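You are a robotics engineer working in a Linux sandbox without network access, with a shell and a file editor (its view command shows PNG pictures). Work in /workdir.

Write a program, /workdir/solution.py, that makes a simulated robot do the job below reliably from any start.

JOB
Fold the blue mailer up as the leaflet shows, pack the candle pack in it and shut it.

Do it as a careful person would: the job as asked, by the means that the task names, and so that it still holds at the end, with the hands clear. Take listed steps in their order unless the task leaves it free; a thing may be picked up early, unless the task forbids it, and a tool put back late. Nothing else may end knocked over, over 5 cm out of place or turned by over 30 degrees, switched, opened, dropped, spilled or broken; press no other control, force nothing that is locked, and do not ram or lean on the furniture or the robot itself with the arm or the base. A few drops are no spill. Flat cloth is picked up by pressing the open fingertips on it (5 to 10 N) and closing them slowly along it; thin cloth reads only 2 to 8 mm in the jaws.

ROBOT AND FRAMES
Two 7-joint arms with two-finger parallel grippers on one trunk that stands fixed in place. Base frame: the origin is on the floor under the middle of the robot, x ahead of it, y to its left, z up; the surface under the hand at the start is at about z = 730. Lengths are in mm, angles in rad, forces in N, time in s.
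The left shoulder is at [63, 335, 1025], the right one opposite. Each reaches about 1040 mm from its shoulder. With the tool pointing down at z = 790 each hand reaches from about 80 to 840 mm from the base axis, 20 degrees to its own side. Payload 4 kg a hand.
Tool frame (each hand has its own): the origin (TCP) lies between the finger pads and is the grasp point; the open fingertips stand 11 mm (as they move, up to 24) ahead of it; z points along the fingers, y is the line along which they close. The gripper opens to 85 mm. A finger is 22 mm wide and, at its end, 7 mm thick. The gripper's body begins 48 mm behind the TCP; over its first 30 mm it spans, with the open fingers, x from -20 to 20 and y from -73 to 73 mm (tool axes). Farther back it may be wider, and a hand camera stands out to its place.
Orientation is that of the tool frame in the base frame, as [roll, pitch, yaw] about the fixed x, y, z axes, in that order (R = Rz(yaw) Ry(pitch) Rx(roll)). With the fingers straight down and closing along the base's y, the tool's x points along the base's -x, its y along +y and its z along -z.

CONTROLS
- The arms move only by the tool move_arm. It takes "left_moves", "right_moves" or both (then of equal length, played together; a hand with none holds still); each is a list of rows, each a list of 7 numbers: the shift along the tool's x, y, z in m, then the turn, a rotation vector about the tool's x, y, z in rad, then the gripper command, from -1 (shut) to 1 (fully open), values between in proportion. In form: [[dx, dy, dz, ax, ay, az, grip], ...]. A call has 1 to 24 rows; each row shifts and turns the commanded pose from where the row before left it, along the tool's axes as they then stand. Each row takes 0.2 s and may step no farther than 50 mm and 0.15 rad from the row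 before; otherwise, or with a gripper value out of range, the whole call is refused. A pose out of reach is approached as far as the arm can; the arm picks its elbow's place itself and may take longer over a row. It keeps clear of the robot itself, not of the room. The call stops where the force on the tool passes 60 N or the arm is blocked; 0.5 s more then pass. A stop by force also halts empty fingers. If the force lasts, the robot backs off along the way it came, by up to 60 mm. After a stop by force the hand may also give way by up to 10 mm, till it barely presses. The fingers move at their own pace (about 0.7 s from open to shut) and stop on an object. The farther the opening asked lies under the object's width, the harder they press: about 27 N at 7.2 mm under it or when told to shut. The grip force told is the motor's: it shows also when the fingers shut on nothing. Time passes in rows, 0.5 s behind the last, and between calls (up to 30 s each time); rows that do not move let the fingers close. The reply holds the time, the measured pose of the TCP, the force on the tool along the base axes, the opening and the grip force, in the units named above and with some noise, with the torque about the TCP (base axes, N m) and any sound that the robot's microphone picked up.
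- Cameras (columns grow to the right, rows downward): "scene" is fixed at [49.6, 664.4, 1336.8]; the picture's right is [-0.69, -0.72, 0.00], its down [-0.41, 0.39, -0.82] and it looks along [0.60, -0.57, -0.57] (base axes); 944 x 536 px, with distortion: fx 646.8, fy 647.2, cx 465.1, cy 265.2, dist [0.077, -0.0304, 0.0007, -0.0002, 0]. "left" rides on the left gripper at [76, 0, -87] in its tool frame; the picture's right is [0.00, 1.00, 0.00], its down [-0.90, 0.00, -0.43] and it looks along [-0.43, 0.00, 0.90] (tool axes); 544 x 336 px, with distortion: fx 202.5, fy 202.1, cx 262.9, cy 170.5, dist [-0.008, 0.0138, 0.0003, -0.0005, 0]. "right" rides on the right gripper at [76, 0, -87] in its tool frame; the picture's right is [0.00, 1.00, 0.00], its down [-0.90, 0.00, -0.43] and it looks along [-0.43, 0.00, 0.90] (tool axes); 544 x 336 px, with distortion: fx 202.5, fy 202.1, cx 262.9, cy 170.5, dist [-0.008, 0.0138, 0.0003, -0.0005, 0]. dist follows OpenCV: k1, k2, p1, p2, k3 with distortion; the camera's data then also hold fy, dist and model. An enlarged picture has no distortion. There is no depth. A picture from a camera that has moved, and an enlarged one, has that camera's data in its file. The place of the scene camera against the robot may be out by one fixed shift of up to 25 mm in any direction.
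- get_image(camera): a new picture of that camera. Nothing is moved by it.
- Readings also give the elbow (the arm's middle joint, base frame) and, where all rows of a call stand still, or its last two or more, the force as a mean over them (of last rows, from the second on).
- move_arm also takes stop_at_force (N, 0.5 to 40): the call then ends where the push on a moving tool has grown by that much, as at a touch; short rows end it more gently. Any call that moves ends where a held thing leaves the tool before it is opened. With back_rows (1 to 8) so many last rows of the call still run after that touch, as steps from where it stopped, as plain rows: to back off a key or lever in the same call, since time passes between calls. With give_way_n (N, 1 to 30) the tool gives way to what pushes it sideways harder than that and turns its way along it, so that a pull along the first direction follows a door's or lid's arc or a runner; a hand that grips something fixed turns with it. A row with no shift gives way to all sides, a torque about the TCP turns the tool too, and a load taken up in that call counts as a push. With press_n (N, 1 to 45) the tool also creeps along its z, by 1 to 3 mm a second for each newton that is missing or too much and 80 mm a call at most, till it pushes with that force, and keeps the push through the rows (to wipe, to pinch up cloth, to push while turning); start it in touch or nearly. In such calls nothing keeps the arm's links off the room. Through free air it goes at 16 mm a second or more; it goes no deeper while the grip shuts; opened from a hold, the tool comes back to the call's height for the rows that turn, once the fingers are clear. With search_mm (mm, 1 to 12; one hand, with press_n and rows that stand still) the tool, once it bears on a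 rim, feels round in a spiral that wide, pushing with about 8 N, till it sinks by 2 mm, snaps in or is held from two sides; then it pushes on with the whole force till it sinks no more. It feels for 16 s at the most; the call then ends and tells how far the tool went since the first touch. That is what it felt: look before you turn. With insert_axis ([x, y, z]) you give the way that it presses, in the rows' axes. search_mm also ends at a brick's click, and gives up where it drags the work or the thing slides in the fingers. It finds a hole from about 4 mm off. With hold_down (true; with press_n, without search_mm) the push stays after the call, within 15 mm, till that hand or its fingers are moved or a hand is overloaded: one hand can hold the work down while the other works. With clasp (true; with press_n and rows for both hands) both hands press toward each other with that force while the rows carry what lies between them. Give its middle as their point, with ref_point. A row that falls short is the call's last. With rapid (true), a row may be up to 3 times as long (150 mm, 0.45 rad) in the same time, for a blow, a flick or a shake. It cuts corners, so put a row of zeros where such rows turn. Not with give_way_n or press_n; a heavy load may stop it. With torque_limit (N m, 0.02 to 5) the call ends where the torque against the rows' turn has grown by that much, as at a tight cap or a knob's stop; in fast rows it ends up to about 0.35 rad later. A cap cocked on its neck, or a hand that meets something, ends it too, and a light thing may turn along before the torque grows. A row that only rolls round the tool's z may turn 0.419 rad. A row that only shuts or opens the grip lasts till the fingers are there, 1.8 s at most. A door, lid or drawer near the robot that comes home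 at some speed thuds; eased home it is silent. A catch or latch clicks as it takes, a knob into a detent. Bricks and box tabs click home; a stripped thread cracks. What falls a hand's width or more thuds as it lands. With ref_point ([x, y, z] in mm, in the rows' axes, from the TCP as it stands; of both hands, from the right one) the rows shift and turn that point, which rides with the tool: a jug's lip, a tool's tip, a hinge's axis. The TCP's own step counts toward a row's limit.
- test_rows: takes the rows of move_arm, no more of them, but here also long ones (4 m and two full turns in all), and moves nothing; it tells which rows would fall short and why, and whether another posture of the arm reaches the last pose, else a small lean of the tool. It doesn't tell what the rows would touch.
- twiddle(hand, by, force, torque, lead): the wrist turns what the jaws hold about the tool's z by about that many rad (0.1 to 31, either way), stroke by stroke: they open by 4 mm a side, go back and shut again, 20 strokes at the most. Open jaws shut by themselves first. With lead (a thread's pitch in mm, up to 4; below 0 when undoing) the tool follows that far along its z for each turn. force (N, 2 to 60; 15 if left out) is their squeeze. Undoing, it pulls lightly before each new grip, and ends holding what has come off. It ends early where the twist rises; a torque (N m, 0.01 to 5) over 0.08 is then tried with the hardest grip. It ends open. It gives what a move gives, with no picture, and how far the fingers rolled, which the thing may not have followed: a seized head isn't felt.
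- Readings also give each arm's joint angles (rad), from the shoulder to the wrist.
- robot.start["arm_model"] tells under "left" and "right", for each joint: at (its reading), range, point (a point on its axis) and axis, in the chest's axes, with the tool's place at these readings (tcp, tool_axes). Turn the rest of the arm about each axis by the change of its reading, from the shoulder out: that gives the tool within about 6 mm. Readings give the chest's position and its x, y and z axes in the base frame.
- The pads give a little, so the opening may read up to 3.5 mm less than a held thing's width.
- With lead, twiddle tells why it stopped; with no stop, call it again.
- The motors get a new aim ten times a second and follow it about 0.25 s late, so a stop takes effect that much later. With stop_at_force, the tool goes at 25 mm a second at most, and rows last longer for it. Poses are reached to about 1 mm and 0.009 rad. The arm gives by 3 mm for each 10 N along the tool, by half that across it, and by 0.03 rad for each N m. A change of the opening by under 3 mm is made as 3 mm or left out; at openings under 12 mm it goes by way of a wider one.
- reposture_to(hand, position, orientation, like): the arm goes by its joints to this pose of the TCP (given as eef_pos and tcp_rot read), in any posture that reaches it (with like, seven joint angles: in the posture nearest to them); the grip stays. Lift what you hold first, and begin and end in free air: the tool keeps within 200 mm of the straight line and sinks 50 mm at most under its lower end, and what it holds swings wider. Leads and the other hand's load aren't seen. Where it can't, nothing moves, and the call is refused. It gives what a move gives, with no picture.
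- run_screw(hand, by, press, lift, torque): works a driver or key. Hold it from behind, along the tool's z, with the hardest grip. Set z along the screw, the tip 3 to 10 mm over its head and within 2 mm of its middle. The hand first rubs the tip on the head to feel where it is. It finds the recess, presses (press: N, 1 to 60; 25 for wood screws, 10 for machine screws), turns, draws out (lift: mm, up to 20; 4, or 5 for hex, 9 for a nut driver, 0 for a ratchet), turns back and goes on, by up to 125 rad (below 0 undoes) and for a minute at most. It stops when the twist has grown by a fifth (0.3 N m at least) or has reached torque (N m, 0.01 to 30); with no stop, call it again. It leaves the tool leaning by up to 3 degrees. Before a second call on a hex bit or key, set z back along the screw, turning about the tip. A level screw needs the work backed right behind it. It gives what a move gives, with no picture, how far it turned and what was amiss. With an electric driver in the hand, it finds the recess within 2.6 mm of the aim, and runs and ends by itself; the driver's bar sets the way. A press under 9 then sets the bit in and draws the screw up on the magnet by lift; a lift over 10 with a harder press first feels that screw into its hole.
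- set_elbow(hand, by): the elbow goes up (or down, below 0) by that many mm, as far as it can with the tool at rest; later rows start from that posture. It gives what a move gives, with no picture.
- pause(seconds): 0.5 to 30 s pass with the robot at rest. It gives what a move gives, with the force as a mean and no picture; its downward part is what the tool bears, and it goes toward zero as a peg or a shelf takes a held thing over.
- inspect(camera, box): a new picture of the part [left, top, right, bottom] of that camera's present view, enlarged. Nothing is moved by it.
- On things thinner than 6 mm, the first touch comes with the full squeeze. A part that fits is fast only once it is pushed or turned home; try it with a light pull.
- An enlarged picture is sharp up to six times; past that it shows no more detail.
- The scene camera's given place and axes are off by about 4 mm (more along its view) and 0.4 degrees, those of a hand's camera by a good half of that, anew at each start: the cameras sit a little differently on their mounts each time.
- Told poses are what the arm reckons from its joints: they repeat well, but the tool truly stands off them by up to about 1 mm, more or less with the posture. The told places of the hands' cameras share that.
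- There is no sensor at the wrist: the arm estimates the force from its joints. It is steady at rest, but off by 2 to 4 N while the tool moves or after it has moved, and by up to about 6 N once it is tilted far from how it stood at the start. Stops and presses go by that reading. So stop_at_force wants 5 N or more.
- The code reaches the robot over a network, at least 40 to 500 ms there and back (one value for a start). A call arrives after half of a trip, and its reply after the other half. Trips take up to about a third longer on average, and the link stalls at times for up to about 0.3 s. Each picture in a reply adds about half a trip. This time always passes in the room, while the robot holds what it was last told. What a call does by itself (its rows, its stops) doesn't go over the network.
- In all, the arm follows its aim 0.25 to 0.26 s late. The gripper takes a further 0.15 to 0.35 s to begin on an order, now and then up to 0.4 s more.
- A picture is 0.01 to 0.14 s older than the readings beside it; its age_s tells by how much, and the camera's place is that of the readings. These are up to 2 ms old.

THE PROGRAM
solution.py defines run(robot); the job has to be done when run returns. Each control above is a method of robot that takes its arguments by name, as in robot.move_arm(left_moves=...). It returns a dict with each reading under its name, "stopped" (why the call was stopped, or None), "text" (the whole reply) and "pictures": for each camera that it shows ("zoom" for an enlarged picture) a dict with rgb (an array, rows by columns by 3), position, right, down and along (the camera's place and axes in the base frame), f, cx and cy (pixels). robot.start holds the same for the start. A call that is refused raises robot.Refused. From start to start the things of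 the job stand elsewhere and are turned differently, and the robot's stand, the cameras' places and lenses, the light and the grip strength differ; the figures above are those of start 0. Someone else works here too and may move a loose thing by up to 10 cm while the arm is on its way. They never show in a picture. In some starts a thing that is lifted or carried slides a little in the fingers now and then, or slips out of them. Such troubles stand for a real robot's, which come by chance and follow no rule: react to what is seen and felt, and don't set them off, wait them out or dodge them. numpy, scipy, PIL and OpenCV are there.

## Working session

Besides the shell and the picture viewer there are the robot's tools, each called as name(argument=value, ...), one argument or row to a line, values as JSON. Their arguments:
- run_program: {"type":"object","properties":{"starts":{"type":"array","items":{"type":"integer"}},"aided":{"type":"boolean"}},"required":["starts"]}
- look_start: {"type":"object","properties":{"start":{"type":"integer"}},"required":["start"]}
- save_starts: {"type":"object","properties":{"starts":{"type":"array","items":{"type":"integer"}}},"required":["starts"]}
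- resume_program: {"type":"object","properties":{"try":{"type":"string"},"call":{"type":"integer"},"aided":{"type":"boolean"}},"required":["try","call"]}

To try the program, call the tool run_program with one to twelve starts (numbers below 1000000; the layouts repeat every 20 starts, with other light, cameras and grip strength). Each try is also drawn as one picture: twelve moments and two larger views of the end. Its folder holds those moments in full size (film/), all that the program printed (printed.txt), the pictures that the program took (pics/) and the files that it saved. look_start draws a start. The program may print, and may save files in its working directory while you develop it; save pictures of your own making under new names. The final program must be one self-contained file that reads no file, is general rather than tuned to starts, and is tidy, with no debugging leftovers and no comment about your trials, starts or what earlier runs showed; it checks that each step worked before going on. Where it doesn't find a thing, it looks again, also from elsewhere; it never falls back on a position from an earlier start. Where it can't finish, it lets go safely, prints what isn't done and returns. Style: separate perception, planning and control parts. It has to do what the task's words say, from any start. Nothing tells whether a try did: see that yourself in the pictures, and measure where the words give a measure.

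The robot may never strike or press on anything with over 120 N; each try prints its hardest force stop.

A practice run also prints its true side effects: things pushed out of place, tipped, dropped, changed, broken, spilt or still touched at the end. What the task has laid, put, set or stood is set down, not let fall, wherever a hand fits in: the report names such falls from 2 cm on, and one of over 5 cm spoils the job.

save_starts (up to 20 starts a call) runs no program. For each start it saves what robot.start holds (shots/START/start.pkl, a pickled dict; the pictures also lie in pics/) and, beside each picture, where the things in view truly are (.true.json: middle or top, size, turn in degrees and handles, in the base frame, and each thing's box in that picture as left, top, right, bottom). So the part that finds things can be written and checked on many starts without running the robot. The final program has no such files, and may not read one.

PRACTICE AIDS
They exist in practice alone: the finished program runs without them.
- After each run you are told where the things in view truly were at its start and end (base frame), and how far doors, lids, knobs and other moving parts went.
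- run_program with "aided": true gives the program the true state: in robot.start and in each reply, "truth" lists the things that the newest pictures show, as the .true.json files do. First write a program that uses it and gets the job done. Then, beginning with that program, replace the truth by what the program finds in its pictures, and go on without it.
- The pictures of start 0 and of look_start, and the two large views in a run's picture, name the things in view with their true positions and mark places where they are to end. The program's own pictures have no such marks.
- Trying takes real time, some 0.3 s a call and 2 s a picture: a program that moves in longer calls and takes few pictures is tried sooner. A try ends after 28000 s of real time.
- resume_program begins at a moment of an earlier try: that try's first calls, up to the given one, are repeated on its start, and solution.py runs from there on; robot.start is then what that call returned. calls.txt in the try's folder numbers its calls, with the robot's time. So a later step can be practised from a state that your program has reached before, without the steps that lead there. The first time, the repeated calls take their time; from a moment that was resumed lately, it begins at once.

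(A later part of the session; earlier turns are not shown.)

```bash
        self.require(abs(self.box.local(self.pack.world((0, 0, 0)))[0]) < 6, 'it is not in the middle')

    def take_pack(self):
        def above(z, opening):
            yaw = self.box.yaw + (self.pack.yaw - self.box.yaw + 90) % 180 - 90
            return self.pack._replace(yaw=yaw).pose('right', Way(0, 0, z, 180, 0, 0, opening))

        self.pack = self.eyes.pack(self.eyes.pictures())
        self.do('right', above(190, 80))
        for _ in range(4):
            expected = self.pack
            self.do('right', above(65, 80))
            self.pack = self.eyes.pack(self.eyes.pictures())
            if np.hypot(self.pack.x - expected.x, self.pack.y - expected.y) < 8:
                break
        self.do('right', [above(50, 80), above(25, 80)] + [above(14, 0)] * 4)
        self.require(self.arms.opening('right') > 45, 'it is not between the fingers')
        self.do('right', above(45, 0), 15)

    def crease_flap(self):
        """Slides the mailer to where it is shut and bends the tuck flap, which springs most of the way back."""
        self.hold_front('left')
        self.box = closing_place(self.home, self.span)
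        self.do('left', front_grip(), 15)
        self.stand_by('right', ELBOW['flap'])
        if self.look() > 3:
            self.regrip_front()
        self.do('left', front_grip(0, 28), 8)
        near = flap_grip(0, self.folds['flap'], 40)
        self.do('right', [drawn_back(near, 70)._replace(u=170), drawn_back(near, 70), near])
        self.pinch('right', near._replace(opening=0), 'the flap')
        self.do('right', [flap_grip(-flap / 9, flap) for flap in (15, 30, 45, 60, 78)])
        self.require(self.arms.pinches_card('right'), 'the flap slipped out')
        self.do('right', [flap_grip(0, flap) for flap in (55, 35, 20)])
        off = flap_grip(0, 24, 30)
        self.do('right', [off] * 3 + [drawn_back(off, 60), VIEW._replace(z=240)])
        self.release_front()
        self.folds['flap'] = 30

    def shut_lid(self):
        for hand in HANDS:
            self.stand_by(hand, ELBOW['wings'], VIEW._replace(z=220))
        self.look()
        self.enter_wings()
        self.enter_flap()
        self.do('right', [lid_push(84), lid_push(90), lid_push(90, 11)], 8)
        self.arms.wait(8)
        self.do('right', [lid_push(90, -30), VIEW._replace(azimuth=270)], 20)
        self.folds.update(lid=90, flap=90)
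        for hand in HANDS:
            self.stand_by(hand, ELBOW['end'])
        self.look()
        self.require(self.folds['lid'] > 85 and self.folds['flap'] > 70, 'the lid is not down')

    def enter_wings(self):
        """Each hand folds a wing; together they swing the lid until the wings are between the side walls."""
        near = wing_grip(self.folds['lid'], self.folds['left wing'], 30)
        self.both(drawn_back(near, 70), 30)
        self.confirm()
        self.both([near] + [near._replace(opening=0)] * 3, 30)
        self.require(all(map(self.arms.pinches_card, HANDS)), 'a wing is not between the fingers')
        self.both([wing_grip(0, wing) for wing in (24, 48, 72, 96)])
        self.both([lowered(wing_grip(lid, 95), 3) for lid in (10, 20, 28)])
        self.both([lowered(wing_grip(lid, 95), 4) for lid in (36, 42, 46)])
        self.require(all(map(self.arms.pinches_card, HANDS)), 'a wing slipped out')
        self.folds.update({'lid': 45, 'flap': 35, 'left wing': 88, 'right wing': 88})

    def enter_flap(self):
        """The left hand folds the flap in behind the front wall while the right one keeps the mailer from sliding."""
        loose = wing_grip(46, 92, 14)
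        leave = [lowered(wing_grip(46, 94), 1)] + [loose] * 3 + [drawn_back(loose, 45)]
        self.do('left', leave + [Way(130, -70, 195, 60, 25, -30, 30)], 30)
        self.do('left', [drawn_back(flap_push(47, 33), 50), flap_push(47, 33)], 25)
        self.do('right', leave + [Way(170, -60, 170, 90, 28, -10, 26)], 30)
        self.roll('right', 180)
        self.look()
        self.roll('right', 270)
        self.do('right', [backstop(150, 70, 130), backstop(60, 95, 70), backstop(0, 85, 38), backstop(-12, 70.5, 34)], 30)
        self.do('left', [flap_push(*s) for s in ((50, 45), (52, 60), (54, 75), (56, 90), (58, 106))], 6)
        self.do('left', [astride(-48, 74), astride(-49, 68), astride(-50, 62)], 4)
        self.do('right', [backstop(-12, 85, 38), backstop(60, 95, 80), lid_push(66, -30), lid_push(68)], 30)
        self.do('right', lid_push(77), 8)
        self.do('left', [astride(-58, 66, 80)] * 2 + [astride(-58, 130, 80), VIEW._replace(azimuth=0, lean=10)], 30)


ELBOW = dict.fromkeys(('survey', 'back left', 'back right', 'front left', 'front right', 'hold', 'back ear', 'front ear',
                       'side', 'roll', 'pack', 'flap', 'wings', 'end'), 1250)


def run(robot):
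    Job(robot).run()
E
cat > dev/kinrun.py <<'P'
"""runs the job on the kinematic fake for the 20 layouts"""
import sys,types,glob,inspect; sys.path.insert(0,'/workdir/dev')
from fake import *
import fake
np.set_printoptions(precision=0,suppress=True,linewidth=170)
L=pickle.load(open('/workdir/dev/layouts.pkl','rb'))
def load():
    g={};src=''.join(open(f).read() for f in sorted(glob.glob('/workdir/src/*.py')));open('/tmp/all.py','w').write(src);exec(compile(src,'/tmp/all.py','exec'),g);return g
def set_elbow(s,hand,by):
    q=s.q[hand];x,R,J,P=fkj(hand,q);goal=P[3][2]+by/1000
    for i in range(150):
        _,_,J,P=fkj(hand,q);n=np.linalg.svd(J)[2][-1];d=(fkj(hand,q+1e-3*n)[3][3][2]-P[3][2])*1e3;e=goal-P[3][2]
        if abs(e)<.002 or abs(d)<.02: break
        q=step(hand,q+n*np.clip(e/d,-.08,.08),x,R,np.ones(7),it=2)
    s.q[hand]=q;s.t+=2;return s.read()
Fake.set_elbow=set_elbow
_mv=Fake.move_arm
def move_arm(s,**k):
    fr=[f for f in inspect.stack(0) if f.filename=='/tmp/all.py' and f.function not in('move','go','do','both','roll','pinch','bear','run')][0]
    s.tag=f'{fr.function}:{fr.lineno}';r=_mv(s,**k);r['text']='click';return r
Fake.move_arm=move_arm
def make(g,n):
    F=g['Frame'];m,p,leg=L[n]
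    class Eyes:
        def __init__(s,r): pass
        def blank(s): return F(*m)
        def pictures(s): return []
        def calibrate(s,*a): return F(*m)
        def table_span(s,*a): return leg[0]-212,leg[0]+242
        def pack(s,pics,z=0): return F(*p) if z==0 else j.box
        def mailer(s,box,folds,*a): return box,folds
    g['Eyes']=Eyes;f=Fake(n);j=g['Job'](f);j.require=lambda *a:None;j.arms.bear=lambda *a:None
    return f,j
def faults(f):
    out={}
    for tag,h,T,gap in f.rec:
        sg=1 if h=='left' else -1;m=np.abs(T).max(0)
        for k,v in (('q6-',5-T[:,5].min()),('q6+',m[5]-110),('q5',m[4]-140),('q7',m[6]-165),('q4+',m[3]-140),('q4-',22-T[:,3].min()),('q2',m[1]-112),('elz',930-T[:,9].min()),('ely',40-(sg*T[:,8]).min()),('miss',m[10]-1),('gap',100-gap)):
            if v>0: out[tag,h[0],k]=max(out.get((tag,h[0],k),0),v)
    return out
if __name__=='__main__':
    import collections
    g=load();A=collections.defaultdict(list)
    for n in map(int,sys.argv[1:]) if sys.argv[1:] else range(20):
        f,j=make(g,n);j.run();print(n,'t=%.0f'%f.t,'calls',len(f.rec),end=' ')
        for k,v in faults(f).items(): A[k].append(f'{n}:{v:.0f}')
    for k,v in sorted(A.items(),key=lambda t:int(t[0][0].split(':')[1])): print(*k,' '.join(v))
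P
time python3 dev/kinrun.py 4
```

```text
The mailer is folded, packed and shut.
4 t=568 calls 161 raise_back:622 l q6- 4:3
turn_ears:686 l q6- 4:13
turn_ears:686 l miss 4:0
turn_ears:687 r q6- 4:36
turn_ears:687 r miss 4:16
turn_ears:687 l q6- 4:30
turn_ears:689 r q6- 4:36
turn_ears:689 l q6- 4:30
turn_ears:690 r q6- 4:34
turn_ears:690 l q6- 4:21
crease_flap:815 r q5 4:27
crease_flap:817 r q6- 4:42
crease_flap:817 r q5 4:20
crease_flap:817 r miss 4:1
crease_flap:819 r q6- 4:80
shut_lid:829 r q6- 4:48
shut_lid:829 r q5 4:17
shut_lid:831 r q6- 4:62
shut_lid:831 r q5 4:18
enter_wings:847 l q7 4:12
enter_wings:847 r q7 4:10
enter_flap:855 l q7 4:11
enter_flap:855 l miss 4:20
enter_flap:857 r q6- 4:57
enter_flap:857 r q7 4:9
enter_flap:858 r q6- 4:56
enter_flap:858 r q5 4:2
enter_flap:860 r q6- 4:51
enter_flap:860 r q5 4:13
enter_flap:861 r q6- 4:85
enter_flap:861 r q5 4:18
enter_flap:864 r q6- 4:82
enter_flap:864 r q5 4:19
enter_flap:865 r q6- 4:50
enter_flap:865 r q5 4:18
real	0m4.840s
user	0m4.529s
sys	0m0.182s
```

```bash
cd /workdir && ls -la . src dev old
```

```text
.:
total 72
drwxr-xr-x  9 agent agent  4096 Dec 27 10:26 .
drwxr-xr-x 22 root  root   4096 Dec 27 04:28 ..
drwxr-xr-x  2 agent agent  4096 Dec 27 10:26 dev
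drwxr-xr-x  3 agent agent  4096 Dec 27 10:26 old
drwxr-xr-x  2 agent agent  4096 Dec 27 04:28 pics
drwxr-xr-x 55 agent agent  4096 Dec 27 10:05 runs
drwxr-xr-x 36 agent agent  4096 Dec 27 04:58 shots
-rw-r--r--  1 agent agent 27817 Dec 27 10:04 solution.py
drwxr-xr-x  2 agent agent  4096 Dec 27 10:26 src
drwxr-xr-x  3 agent agent  4096 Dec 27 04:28 start0

dev:
total 156
drwxr-xr-x 2 agent agent  4096 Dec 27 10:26 .
drwxr-xr-x 9 agent agent  4096 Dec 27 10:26 ..
-rw-r--r-- 1 agent agent  1751 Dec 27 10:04 ctl.py
-rw-r--r-- 1 agent agent  4569 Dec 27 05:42 dbg.py
-rw-r--r-- 1 agent agent   755 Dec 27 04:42 e1.py
-rw-r--r-- 1 agent agent   586 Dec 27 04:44 e2.py
-rw-r--r-- 1 agent agent  2759 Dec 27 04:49 e3.py
-rw-r--r-- 1 agent agent  3710 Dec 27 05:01 e4.py
-rw-r--r-- 1 agent agent  2144 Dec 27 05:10 e5.py
-rw-r--r-- 1 agent agent  1651 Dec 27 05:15 e6.py
-rw-r--r-- 1 agent agent  1949 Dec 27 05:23 e7.py
-rw-r--r-- 1 agent agent  3115 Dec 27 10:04 fake.py
-rw-r--r-- 1 agent agent   864 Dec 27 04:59 kin.py
-rw-r--r-- 1 agent agent  2453 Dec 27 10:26 kinrun.py
-rwxr-xr-x 1 agent agent   857 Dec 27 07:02 last.sh
-rw-r--r-- 1 agent agent  1656 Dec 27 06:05 layouts.pkl
-rw-r--r-- 1 agent agent  6994 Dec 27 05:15 lib.py
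-rw-r--r-- 1 agent agent  3301 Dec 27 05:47 m1.py
-rw-r--r-- 1 agent agent  4054 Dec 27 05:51 m2.py
-rw-r--r-- 1 agent agent 16596 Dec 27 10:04 m3.py
-rw-r--r-- 1 agent agent 16596 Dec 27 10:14 m3_ok.py
-rwxr-xr-x 1 agent agent   294 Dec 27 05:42 mk.sh
-rw-r--r-- 1 agent agent  4552 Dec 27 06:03 model.py
-rw-r--r-- 1 agent agent   469 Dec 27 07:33 off.py
-rw-r--r-- 1 agent agent  1310 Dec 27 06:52 ov.py
-rw-r--r-- 1 agent agent  1263 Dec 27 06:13 place.py
-rw-r--r-- 1 agent agent   877 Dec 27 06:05 reach.py
-rw-r--r-- 1 agent agent   405 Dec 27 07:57 sheet.py

old:
total 152
drwxr-xr-x 3 agent agent  4096 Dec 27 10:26 .
drwxr-xr-x 9 agent agent  4096 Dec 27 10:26 ..
-rw-r--r-- 1 agent agent  1751 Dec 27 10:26 ctl.py
-rw-r--r-- 1 agent agent  4569 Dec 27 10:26 dbg.py
-rw-r--r-- 1 agent agent   755 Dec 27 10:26 e1.py
-rw-r--r-- 1 agent agent   586 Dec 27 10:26 e2.py
-rw-r--r-- 1 agent agent  2759 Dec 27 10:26 e3.py
-rw-r--r-- 1 agent agent  3710 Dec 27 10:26 e4.py
-rw-r--r-- 1 agent agent  2144 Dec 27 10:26 e5.py
-rw-r--r-- 1 agent agent  1651 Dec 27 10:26 e6.py
-rw-r--r-- 1 agent agent  1949 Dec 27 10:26 e7.py
-rw-r--r-- 1 agent agent  3115 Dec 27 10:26 fake.py
-rw-r--r-- 1 agent agent   864 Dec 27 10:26 kin.py
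-rwxr-xr-x 1 agent agent   857 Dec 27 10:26 last.sh
-rw-r--r-- 1 agent agent  6994 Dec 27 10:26 lib.py
-rw-r--r-- 1 agent agent  3301 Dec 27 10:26 m1.py
-rw-r--r-- 1 agent agent  4054 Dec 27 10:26 m2.py
-rw-r--r-- 1 agent agent 16596 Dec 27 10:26 m3.py
-rw-r--r-- 1 agent agent 16596 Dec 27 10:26 m3_ok.py
-rwxr-xr-x 1 agent agent   294 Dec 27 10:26 mk.sh
-rw-r--r-- 1 agent agent  4552 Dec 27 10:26 model.py
-rw-r--r-- 1 agent agent   469 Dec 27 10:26 off.py
-rw-r--r-- 1 agent agent  1310 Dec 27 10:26 ov.py
-rw-r--r-- 1 agent agent  1263 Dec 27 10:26 place.py
-rw-r--r-- 1 agent agent   877 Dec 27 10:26 reach.py
-rw-r--r-- 1 agent agent   405 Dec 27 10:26 sheet.py
drwxr-xr-x 2 agent agent  4096 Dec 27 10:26 src1

src:
total 60
drwxr-xr-x 2 agent agent  4096 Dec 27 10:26 .
drwxr-xr-x 9 agent agent  4096 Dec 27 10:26 ..
-rw-r--r-- 1 agent agent  5336 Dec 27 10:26 1_geometry.py
-rw-r--r-- 1 agent agent  9171 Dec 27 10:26 3_planning.py
-rw-r--r-- 1 agent agent  5400 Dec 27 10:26 4_control.py
-rw-r--r-- 1 agent agent 20518 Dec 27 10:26 5_job.py
```

```bash
cd /workdir && cat src/1_geometry.py src/3_planning.py
```

```text
"""Folds the blue mailer, packs the candle pack in it and shuts the lid.

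Mailer frame: origin under the middle of the base, X to the right, Y toward the lid, Z up; mm and degrees.
A hand's waypoints use u, the distance along X toward that hand's own side, so one path serves both hands.
"""
import re
from collections import namedtuple
from functools import partial

import cv2
import numpy as np
from scipy.spatial.transform import Rotation

# ================================================================ geometry

TABLE = 730.0
X, Y, Z = np.eye(3)
HANDS = ('left', 'right')
SIGN = {'left': -1, 'right': 1}
OTHER = {'left': 'right', 'right': 'left'}
OPEN = 85.0
CARD = 3.0
PACK = np.array([150.0, 55.0, 36.0])


def vec(*values):
    return np.array(values, float)


def cos_sin(deg):
    return np.cos(np.radians(deg)), np.sin(np.radians(deg))


def ray(deg):
    return vec(*cos_sin(deg))


def rot(axis, deg):
    return Rotation.from_rotvec(np.radians(deg) * np.asarray(axis, float)).as_matrix()


def wrap(deg):
    return (deg + 180) % 360 - 180


def tool_axes(turn):
    """Axes of a tool given as (azimuth of its camera side, lean of its wrist along x, along y)."""
    lean = Rotation.from_rotvec(np.radians([-turn[2], turn[1], 0])).as_matrix()
    return lean @ rot(Z, turn[0] - 180) @ np.diag([-1.0, 1, -1])


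def tool_turn(axes, near):
    """Inverse of tool_axes, with the azimuth closest to near."""
    normal = np.cross(-Z, axes[:, 2])
    size = np.linalg.norm(normal)
    lean = normal / max(size, 1e-9) * np.arctan2(size, -axes[2, 2])
    x = Rotation.from_rotvec(-lean).apply(axes[:, 0])
    azimuth = np.degrees(np.arctan2(x[1], x[0]))
    return vec(near + wrap(azimuth - near), np.degrees(lean[1]), -np.degrees(lean[0]))


def tip_ahead(opening):
    """How far the fingertips stand ahead of the TCP."""
    return np.sqrt(57.5 ** 2 - (opening / 2 - 5.7) ** 2) - 33


# A hand in the base frame: the point between its fingertips, its turn (see tool_axes) and its opening.
Pose = namedtuple('Pose', 'tip turn opening')
# A hand in a thing's frame: its camera faces `azimuth` and its wrist leans by `lean` toward `toward`
# (0 outward, 90 along Y, 180 inward, 270 against Y).
Way = namedtuple('Way', 'u y z azimuth lean toward opening', defaults=(0, 0, 0))


class Frame(namedtuple('Frame', 'x y yaw')):
    """A place on the table."""

    def world(self, points):
        return np.asarray(points, float) @ rot(Z, self.yaw).T + vec(self.x, self.y, TABLE)

    def local(self, points):
        return (np.asarray(points, float) - vec(self.x, self.y, TABLE)) @ rot(Z, self.yaw)

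    def pose(self, hand, way):
        azimuth, toward = way.azimuth, way.toward
        if hand == 'left':
            azimuth, toward = 180 - azimuth, 180 - toward
        return Pose(self.world((SIGN[hand] * way.u, way.y, way.z)),
                    vec(azimuth + self.yaw, *(way.lean * ray(toward + self.yaw))), way.opening)

    def gap(self, other):
        """How far a point 100 mm from the origin moves at most between the two places."""
        return np.hypot(self.x - other.x, self.y - other.y) + 100 * np.radians(abs(wrap(self.yaw - other.yaw)))


# A part of the blank: the part it hangs on, a point of its hinge, the way it reaches from there, its flat outline.
Panel = namedtuple('Panel', 'parent hinge outward outline')


def blank_panels():
    def across(half):
        return np.array(half + [(-x, y) for x, y in half[::-1]], float)

    def along(half):
        return half + [(x, -y) for x, y in half[::-1]]

    panels = {
        'base': Panel(None, vec(0, 0, 0), X, across([(95.6, -56.5), (95.6, 56.5)])),
        'front': Panel('base', vec(0, -56.5, 0), -Y, across([(93, -111), (93, -56.5)])),
        'back': Panel('base', vec(0, 56.5, 0), Y, across([(93, 56.5), (93, 111.6)])),
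        'lid': Panel('back', vec(0, 111.6, 0), Y, across([(88, 111.6), (88, 221.2)])),
        'flap': Panel('lid', vec(0, 221.2, 0), Y, across([(82.5, 221.2), (82.5, 255), (66, 271)]))}
    ear = [(92.4, 59.5), (145.5, 59.5), (145.5, 95), (121, 108), (92.4, 110)]
    wing = [(84.6, 116), (88, 116), (108, 126), (125, 143), (135, 163), (135, 201), (88, 217), (84.6, 217)]
    for side, sign in SIGN.items():
        for name, parent, outline in (
                ('front ear', 'front', [(x, -y) for x, y in ear]), ('back ear', 'back', ear), ('wing', 'lid', wing),
                ('outer', 'base', along([(95.6, 57), (151, 57)])),
                ('top', f'{side} outer', along([(151, 53.5), (157.6, 53.5)])),
                ('inner', f'{side} top', along([(157.6, 53), (211.5, 51)]))):
            outline = np.array(outline) * (sign, 1)
            panels[f'{side} {name}'] = Panel(parent, vec(outline[0, 0], 0, 0), sign * X, outline)
    return panels


PANELS = blank_panels()


def panel_poses(folds):
    """Rotation and shift that take each panel's middle plane from the flat blank to its folded place."""
    poses = {'base': (np.eye(3), CARD / 2 * Z)}
    for name, panel in PANELS.items():
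        if panel.parent:
            turn, shift = poses[panel.parent]
            fold = rot(np.cross(panel.outward, Z), folds[name])
            poses[name] = turn @ fold, turn @ (panel.hinge - fold @ panel.hinge) + shift
    return poses


class Failed(Exception):
    """A step could not be brought to its end."""


# ================================================================ planning: places on the table

def pack_clearance(places, pack, zones):
    """Least gap between the pack and zones (half width, from Y, to Y) of a mailer at each of the places."""
    rim = np.array([(x, y, 0) for x in np.linspace(-.5, .5, 13) for y in (-.5, 0, .5)]) * PACK
    dx, dy = np.moveaxis(pack.world(rim)[:, :2] - places[..., None, :2], -1, 0)
    c, s = cos_sin(places[..., 2:])
    u, y = abs(dx * c + dy * s), dy * c - dx * s
    return np.min([np.hypot(np.maximum(u - half, 0), y - np.clip(y, low, high)) for half, low, high in zones], (0, -1))


def grid(*axes):
    return np.stack(np.meshgrid(*axes), -1).reshape(-1, len(axes)).astype(float)


def folding_place(home, span, pack):
    """A place in easy reach of both arms, near the blank's own spot, with room for the fingers all round."""
    places = grid(np.arange(400, 561, 10), home.y + np.arange(-100, 161, 10), np.arange(-110, -69, 5))
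    x, y, yaw = places.T
    room = pack_clearance(places, pack, ((215, -57, 57), (238, -14, 14), (160, -111, 105)))
    lack = np.maximum(15 - room, 0) + np.maximum(span[0] + 140 - x, 0) + np.maximum(x + 160 - span[1], 0)
    cost = ((x - 490) / 40) ** 2 + ((y - home.y) / 50) ** 2 + ((y - 60) / 100) ** 2 + ((yaw + 90) / 10) ** 2
    return Frame(*places[np.argmin(cost + 10 * lack)])


def sliding_route(start, goal, span, pack):
    """Places through which the blank slides from start to goal without brushing the pack."""
    start, goal = np.array(start), np.array(goal)
    zones = (215, -57, 57), (146, -111, 95)
    detours = grid(np.arange(-60, 61, 20), np.arange(0, 121, 20), np.linspace(-.5, .5, 5) * (goal - start)[2])
    middles = (start + goal) / 2 + detours
    routes = np.concatenate([np.linspace(start, middles, 9, axis=1), np.linspace(middles, goal, 9, axis=1)], 1)
    wanted = min(10, pack_clearance(start, pack, zones))
    c, s = np.abs(cos_sin(routes[..., 2]))
    lack = np.maximum(wanted - pack_clearance(routes, pack, zones), 0)
    lack += np.maximum(routes[..., 0] + 215 * c + 57 * s + 5 - span[1], 0)
    best = routes[np.argmin(np.linalg.norm(detours, axis=1) + 20 * lack.sum(1))]
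    return [Frame(*place) for place in best[2::3]]


def closing_place(home, span):
    """A place far enough out for both wrists to follow the lid toward the robot."""
    y = np.clip(10, home.y - 120, home.y + 120)
    return Frame(min(545 + 0.2 * abs(y - 10), span[1] - 115), y, -90)


# ================================================================ planning: hand poses

VIEW = Way(210, -30, 190, 180, 30, 0)
BACK_HINGE = vec(0, 56.5, CARD / 2)
SIDE_HINGE = vec(95.6, CARD / 2)
LID_HINGE = vec(0, 57.5, 56.6)


def axes_of(way):
    return tool_axes((way.azimuth, *(way.lean * ray(way.toward))))


def aligned(tip, wrist, camera, opening, near):
    """The hand with its wrist and its camera lying from the fingertips in the given directions."""
    azimuth, *lean = tool_turn(np.column_stack([camera, np.cross(camera, wrist), -wrist]), near)
    return Way(*tip, azimuth, np.hypot(*lean), np.degrees(np.arctan2(lean[1], lean[0])), opening)


def drawn_back(way, by):
    return Way(*(vec(*way[:3]) - by * axes_of(way)[:, 2]), *way[3:])


def lowered(way, by):
    return way._replace(z=way.z - by)


def turned(way, pivot, turn):
    axes = turn @ axes_of(way)
    return aligned(pivot + turn @ (vec(*way[:3]) - pivot), -axes[:, 2], axes[:, 0], way.opening, way.azimuth)


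def pad_at(point, out, azimuth, lean, tilt, opening):
    """The hand with the lower edge of one pad at a point. That pad is the one toward `out`; the wrist leans
    that way by `lean` and toward the camera by `tilt`."""
    camera = vec(*ray(azimuth), 0)
    (cl, sl), (ct, st) = cos_sin(lean), cos_sin(tilt)
    across, up = out * cl - Z * sl, out * sl + Z * cl
    tip = vec(*point) - across * opening / 2 + up * 11 * abs(st)
    return aligned(tip, up * ct + camera * st, camera * ct - up * st, opening, azimuth)


def tip_at(point, normal, azimuth, lean, toward):
    """The shut hand with its fingertips touching a face at a point."""
    way = Way(0, 0, 0, azimuth, lean, toward)
    slope = np.abs(normal @ axes_of(way))
    return Way(*(point + normal * (11 * slope[0] + 7.5 * slope[1])), *way[3:])


def edge_lift(hinge, length, bite):
    """Three paths of (distance from the middle, height) for a pad that raises a flat panel: down and against its
    cut edge; up by friction, just enough to break the crease; under the sprung edge and on to upright."""
    def arc(steps):
        return [(hinge + length * ray(a)[0] - into, max(length * ray(a)[1] - under, 0)) for a, into, under in steps]

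    edge = hinge + length
    press = [(edge + 7, 14), (edge + 5, 1), (edge + 3, -1.5), (edge - bite, -1.5)]
    crack = arc([(a, bite + 2.5, .6) for a in np.linspace(0, 35, 5)[1:]] + [(30, 0, 0)])
    crack += [(edge + 4, length * ray(23)[1]), (edge + 4, 1)]
    stand = arc(((12, 3.5, 10), (25, 3.5, 11), (40, 3.5, 11), (55, 2, 11), (70, 0, 13))) + [(hinge + 4, length - 16)]
    return press, crack, stand


def ear_pad(u, z):
    return pad_at((u, 80, z), X, 90, 3, 0, OPEN)


def ear_grip(wall, ear=None, opening=0, off=0):
    """Pinches a back ear. Unless told otherwise, the ear unfolds as the wall rises, so that the wrist stays up."""
    ear = np.interp(wall, (0, 90, 130, 150), (90, 20, -12, -29)) if ear is None else ear
    turn = rot(X, wall) @ rot(-Y, ear)
    c, s = cos_sin(37)
    return aligned(BACK_HINGE + 92.4 * X + turn @ vec(21, 24, off), turn @ vec(c, s, 0), turn @ vec(-s, c, 0),
                   opening, 90 + wall)


def front_pad(out, z, tilt=0):
    return pad_at((48, -out, z), -Y, 180, 3, tilt, OPEN)


def front_push(wall):
    c, s = cos_sin(wall)
    return pad_at((52, -56.5 - 42 * c - 1.5 * s, 1.5 + 42 * s - 1.5 * c), -Y, 180, 0, -25, 30)


def front_grip(opening=0, z=34):
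    return pad_at((58, -56.5 - opening / 2, z), -Y, 180, 0, -28, opening)


def ear_push(end, ear):
    """Fingertips on the outer face of the 'front' or 'back' ear."""
    if end == 'back':
        stages = (-35, -15, 5, 25, 45, 70, 90, 115, 145)
        wall, mirror = 84, vec(1, 1, 1)
        lean = np.interp(ear, stages, (45, 45, 45, 43, 42, 40, 36, 30, 30))
        toward = np.interp(ear, stages, (30, 25, 5, -20, -30, -40, -48, -60, -70))
    else:
        wall, mirror = 90, vec(1, -1, 1)
        lean, toward = 18, np.interp(ear, (-20, 90, 145), (-35, 0, 25))
    turn = rot(X, wall) @ rot(-Y, ear)
    point = BACK_HINGE + 92.4 * X + turn @ vec(38, 22, -CARD / 2)
    return tip_at(mirror * point, mirror * (turn @ -Z), 180, lean, toward)


def side_pad(u, z, lean, opening=40, tilt=8):
    """The hand across a side wall, with its outer pad at (u, z)."""
    return pad_at((u, 0, z), X, 270, lean, tilt, opening)


def inner_face(outer, total, reach):
    """A point on the inner wall, given the outer wall's angle and the sum of the side's three folds."""
    return SIDE_HINGE + 55.4 * ray(outer) + 6.6 * ray(outer + 8) + reach * ray(total) + CARD / 2 * ray(total - 90)


def side_scoop(angle):
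    """The outer finger under the free edge of a side that is still straight."""
    return side_pad(*(SIDE_HINGE + 115.5 * ray(angle) + CARD / 2 * ray(angle - 90) - 17 * ray(60)), 30)


def side_grip(outer, total, opening=0):
    middle = SIDE_HINGE + 55.4 * ray(outer) + 6.6 * ray((outer + total) / 2) + 34 * ray(total)
    return side_pad(*(middle + opening / 2 * ray(total - 90)), 90 - total, opening)


def side_crease(outer, total, lean=0):
    """The outer finger on the inner wall."""
    return side_pad(*inner_face(outer, total, 40), lean)


def side_push(outer, total, lean, reach=30):
    """The inner finger on the inner wall, while the outer finger stands behind the fold."""
    return side_pad(*(inner_face(outer, total, reach) + 43 * ray(-lean)), lean)


def over_base(y, z, opening=0):
    """Holds the pack over the base, leaning away from the open lid."""
    return Way(0, y, z, 180, 7, -90, opening)


def lid_axes(angle):
    return rot(X, 90 + angle)


def flap_point(lid, flap, u, reach, depth=0):
    return LID_HINGE + lid_axes(lid) @ vec(u, 109.6, 0) + lid_axes(lid + flap) @ vec(0, reach, depth)


def flap_grip(lid, flap, opening=0):
    turn = lid_axes(lid + flap)
    c, s = cos_sin(25)
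    return aligned(flap_point(lid, flap, 45, 24), turn @ vec(s, c, 0), turn @ vec(-c, s, 0), opening, 180)


def wing_grip(lid, wing, opening=0):
    turn = lid_axes(lid) @ rot(-Y, wing)
    c, s = cos_sin(8)
    tip = LID_HINGE + lid_axes(lid) @ vec(84.6, 0, 0) + turn @ vec(38, 72, 0)
    return aligned(tip, turn @ vec(s, c, 0), turn @ vec(-c, s, 0), opening, 180 - wing)


def astride(y, z, opening=70):
    """One pad at (y, z) before the tuck flap, the other finger over the lid."""
    return pad_at((8, y, z), -Y, 0, 0, 24, opening)


def flap_push(lid, flap):
    return astride(*flap_point(lid, flap, 0, 36, -CARD / 2)[1:])


def backstop(u, y, z):
    return Way(u, y, z, 270, 40, 23, 26)


def lid_push(lid, into=0):
    turn = lid_axes(lid)
    return tip_at(LID_HINGE + turn @ vec(55, 78, into - CARD / 2), turn @ -Z, 270, 28, 10)
```

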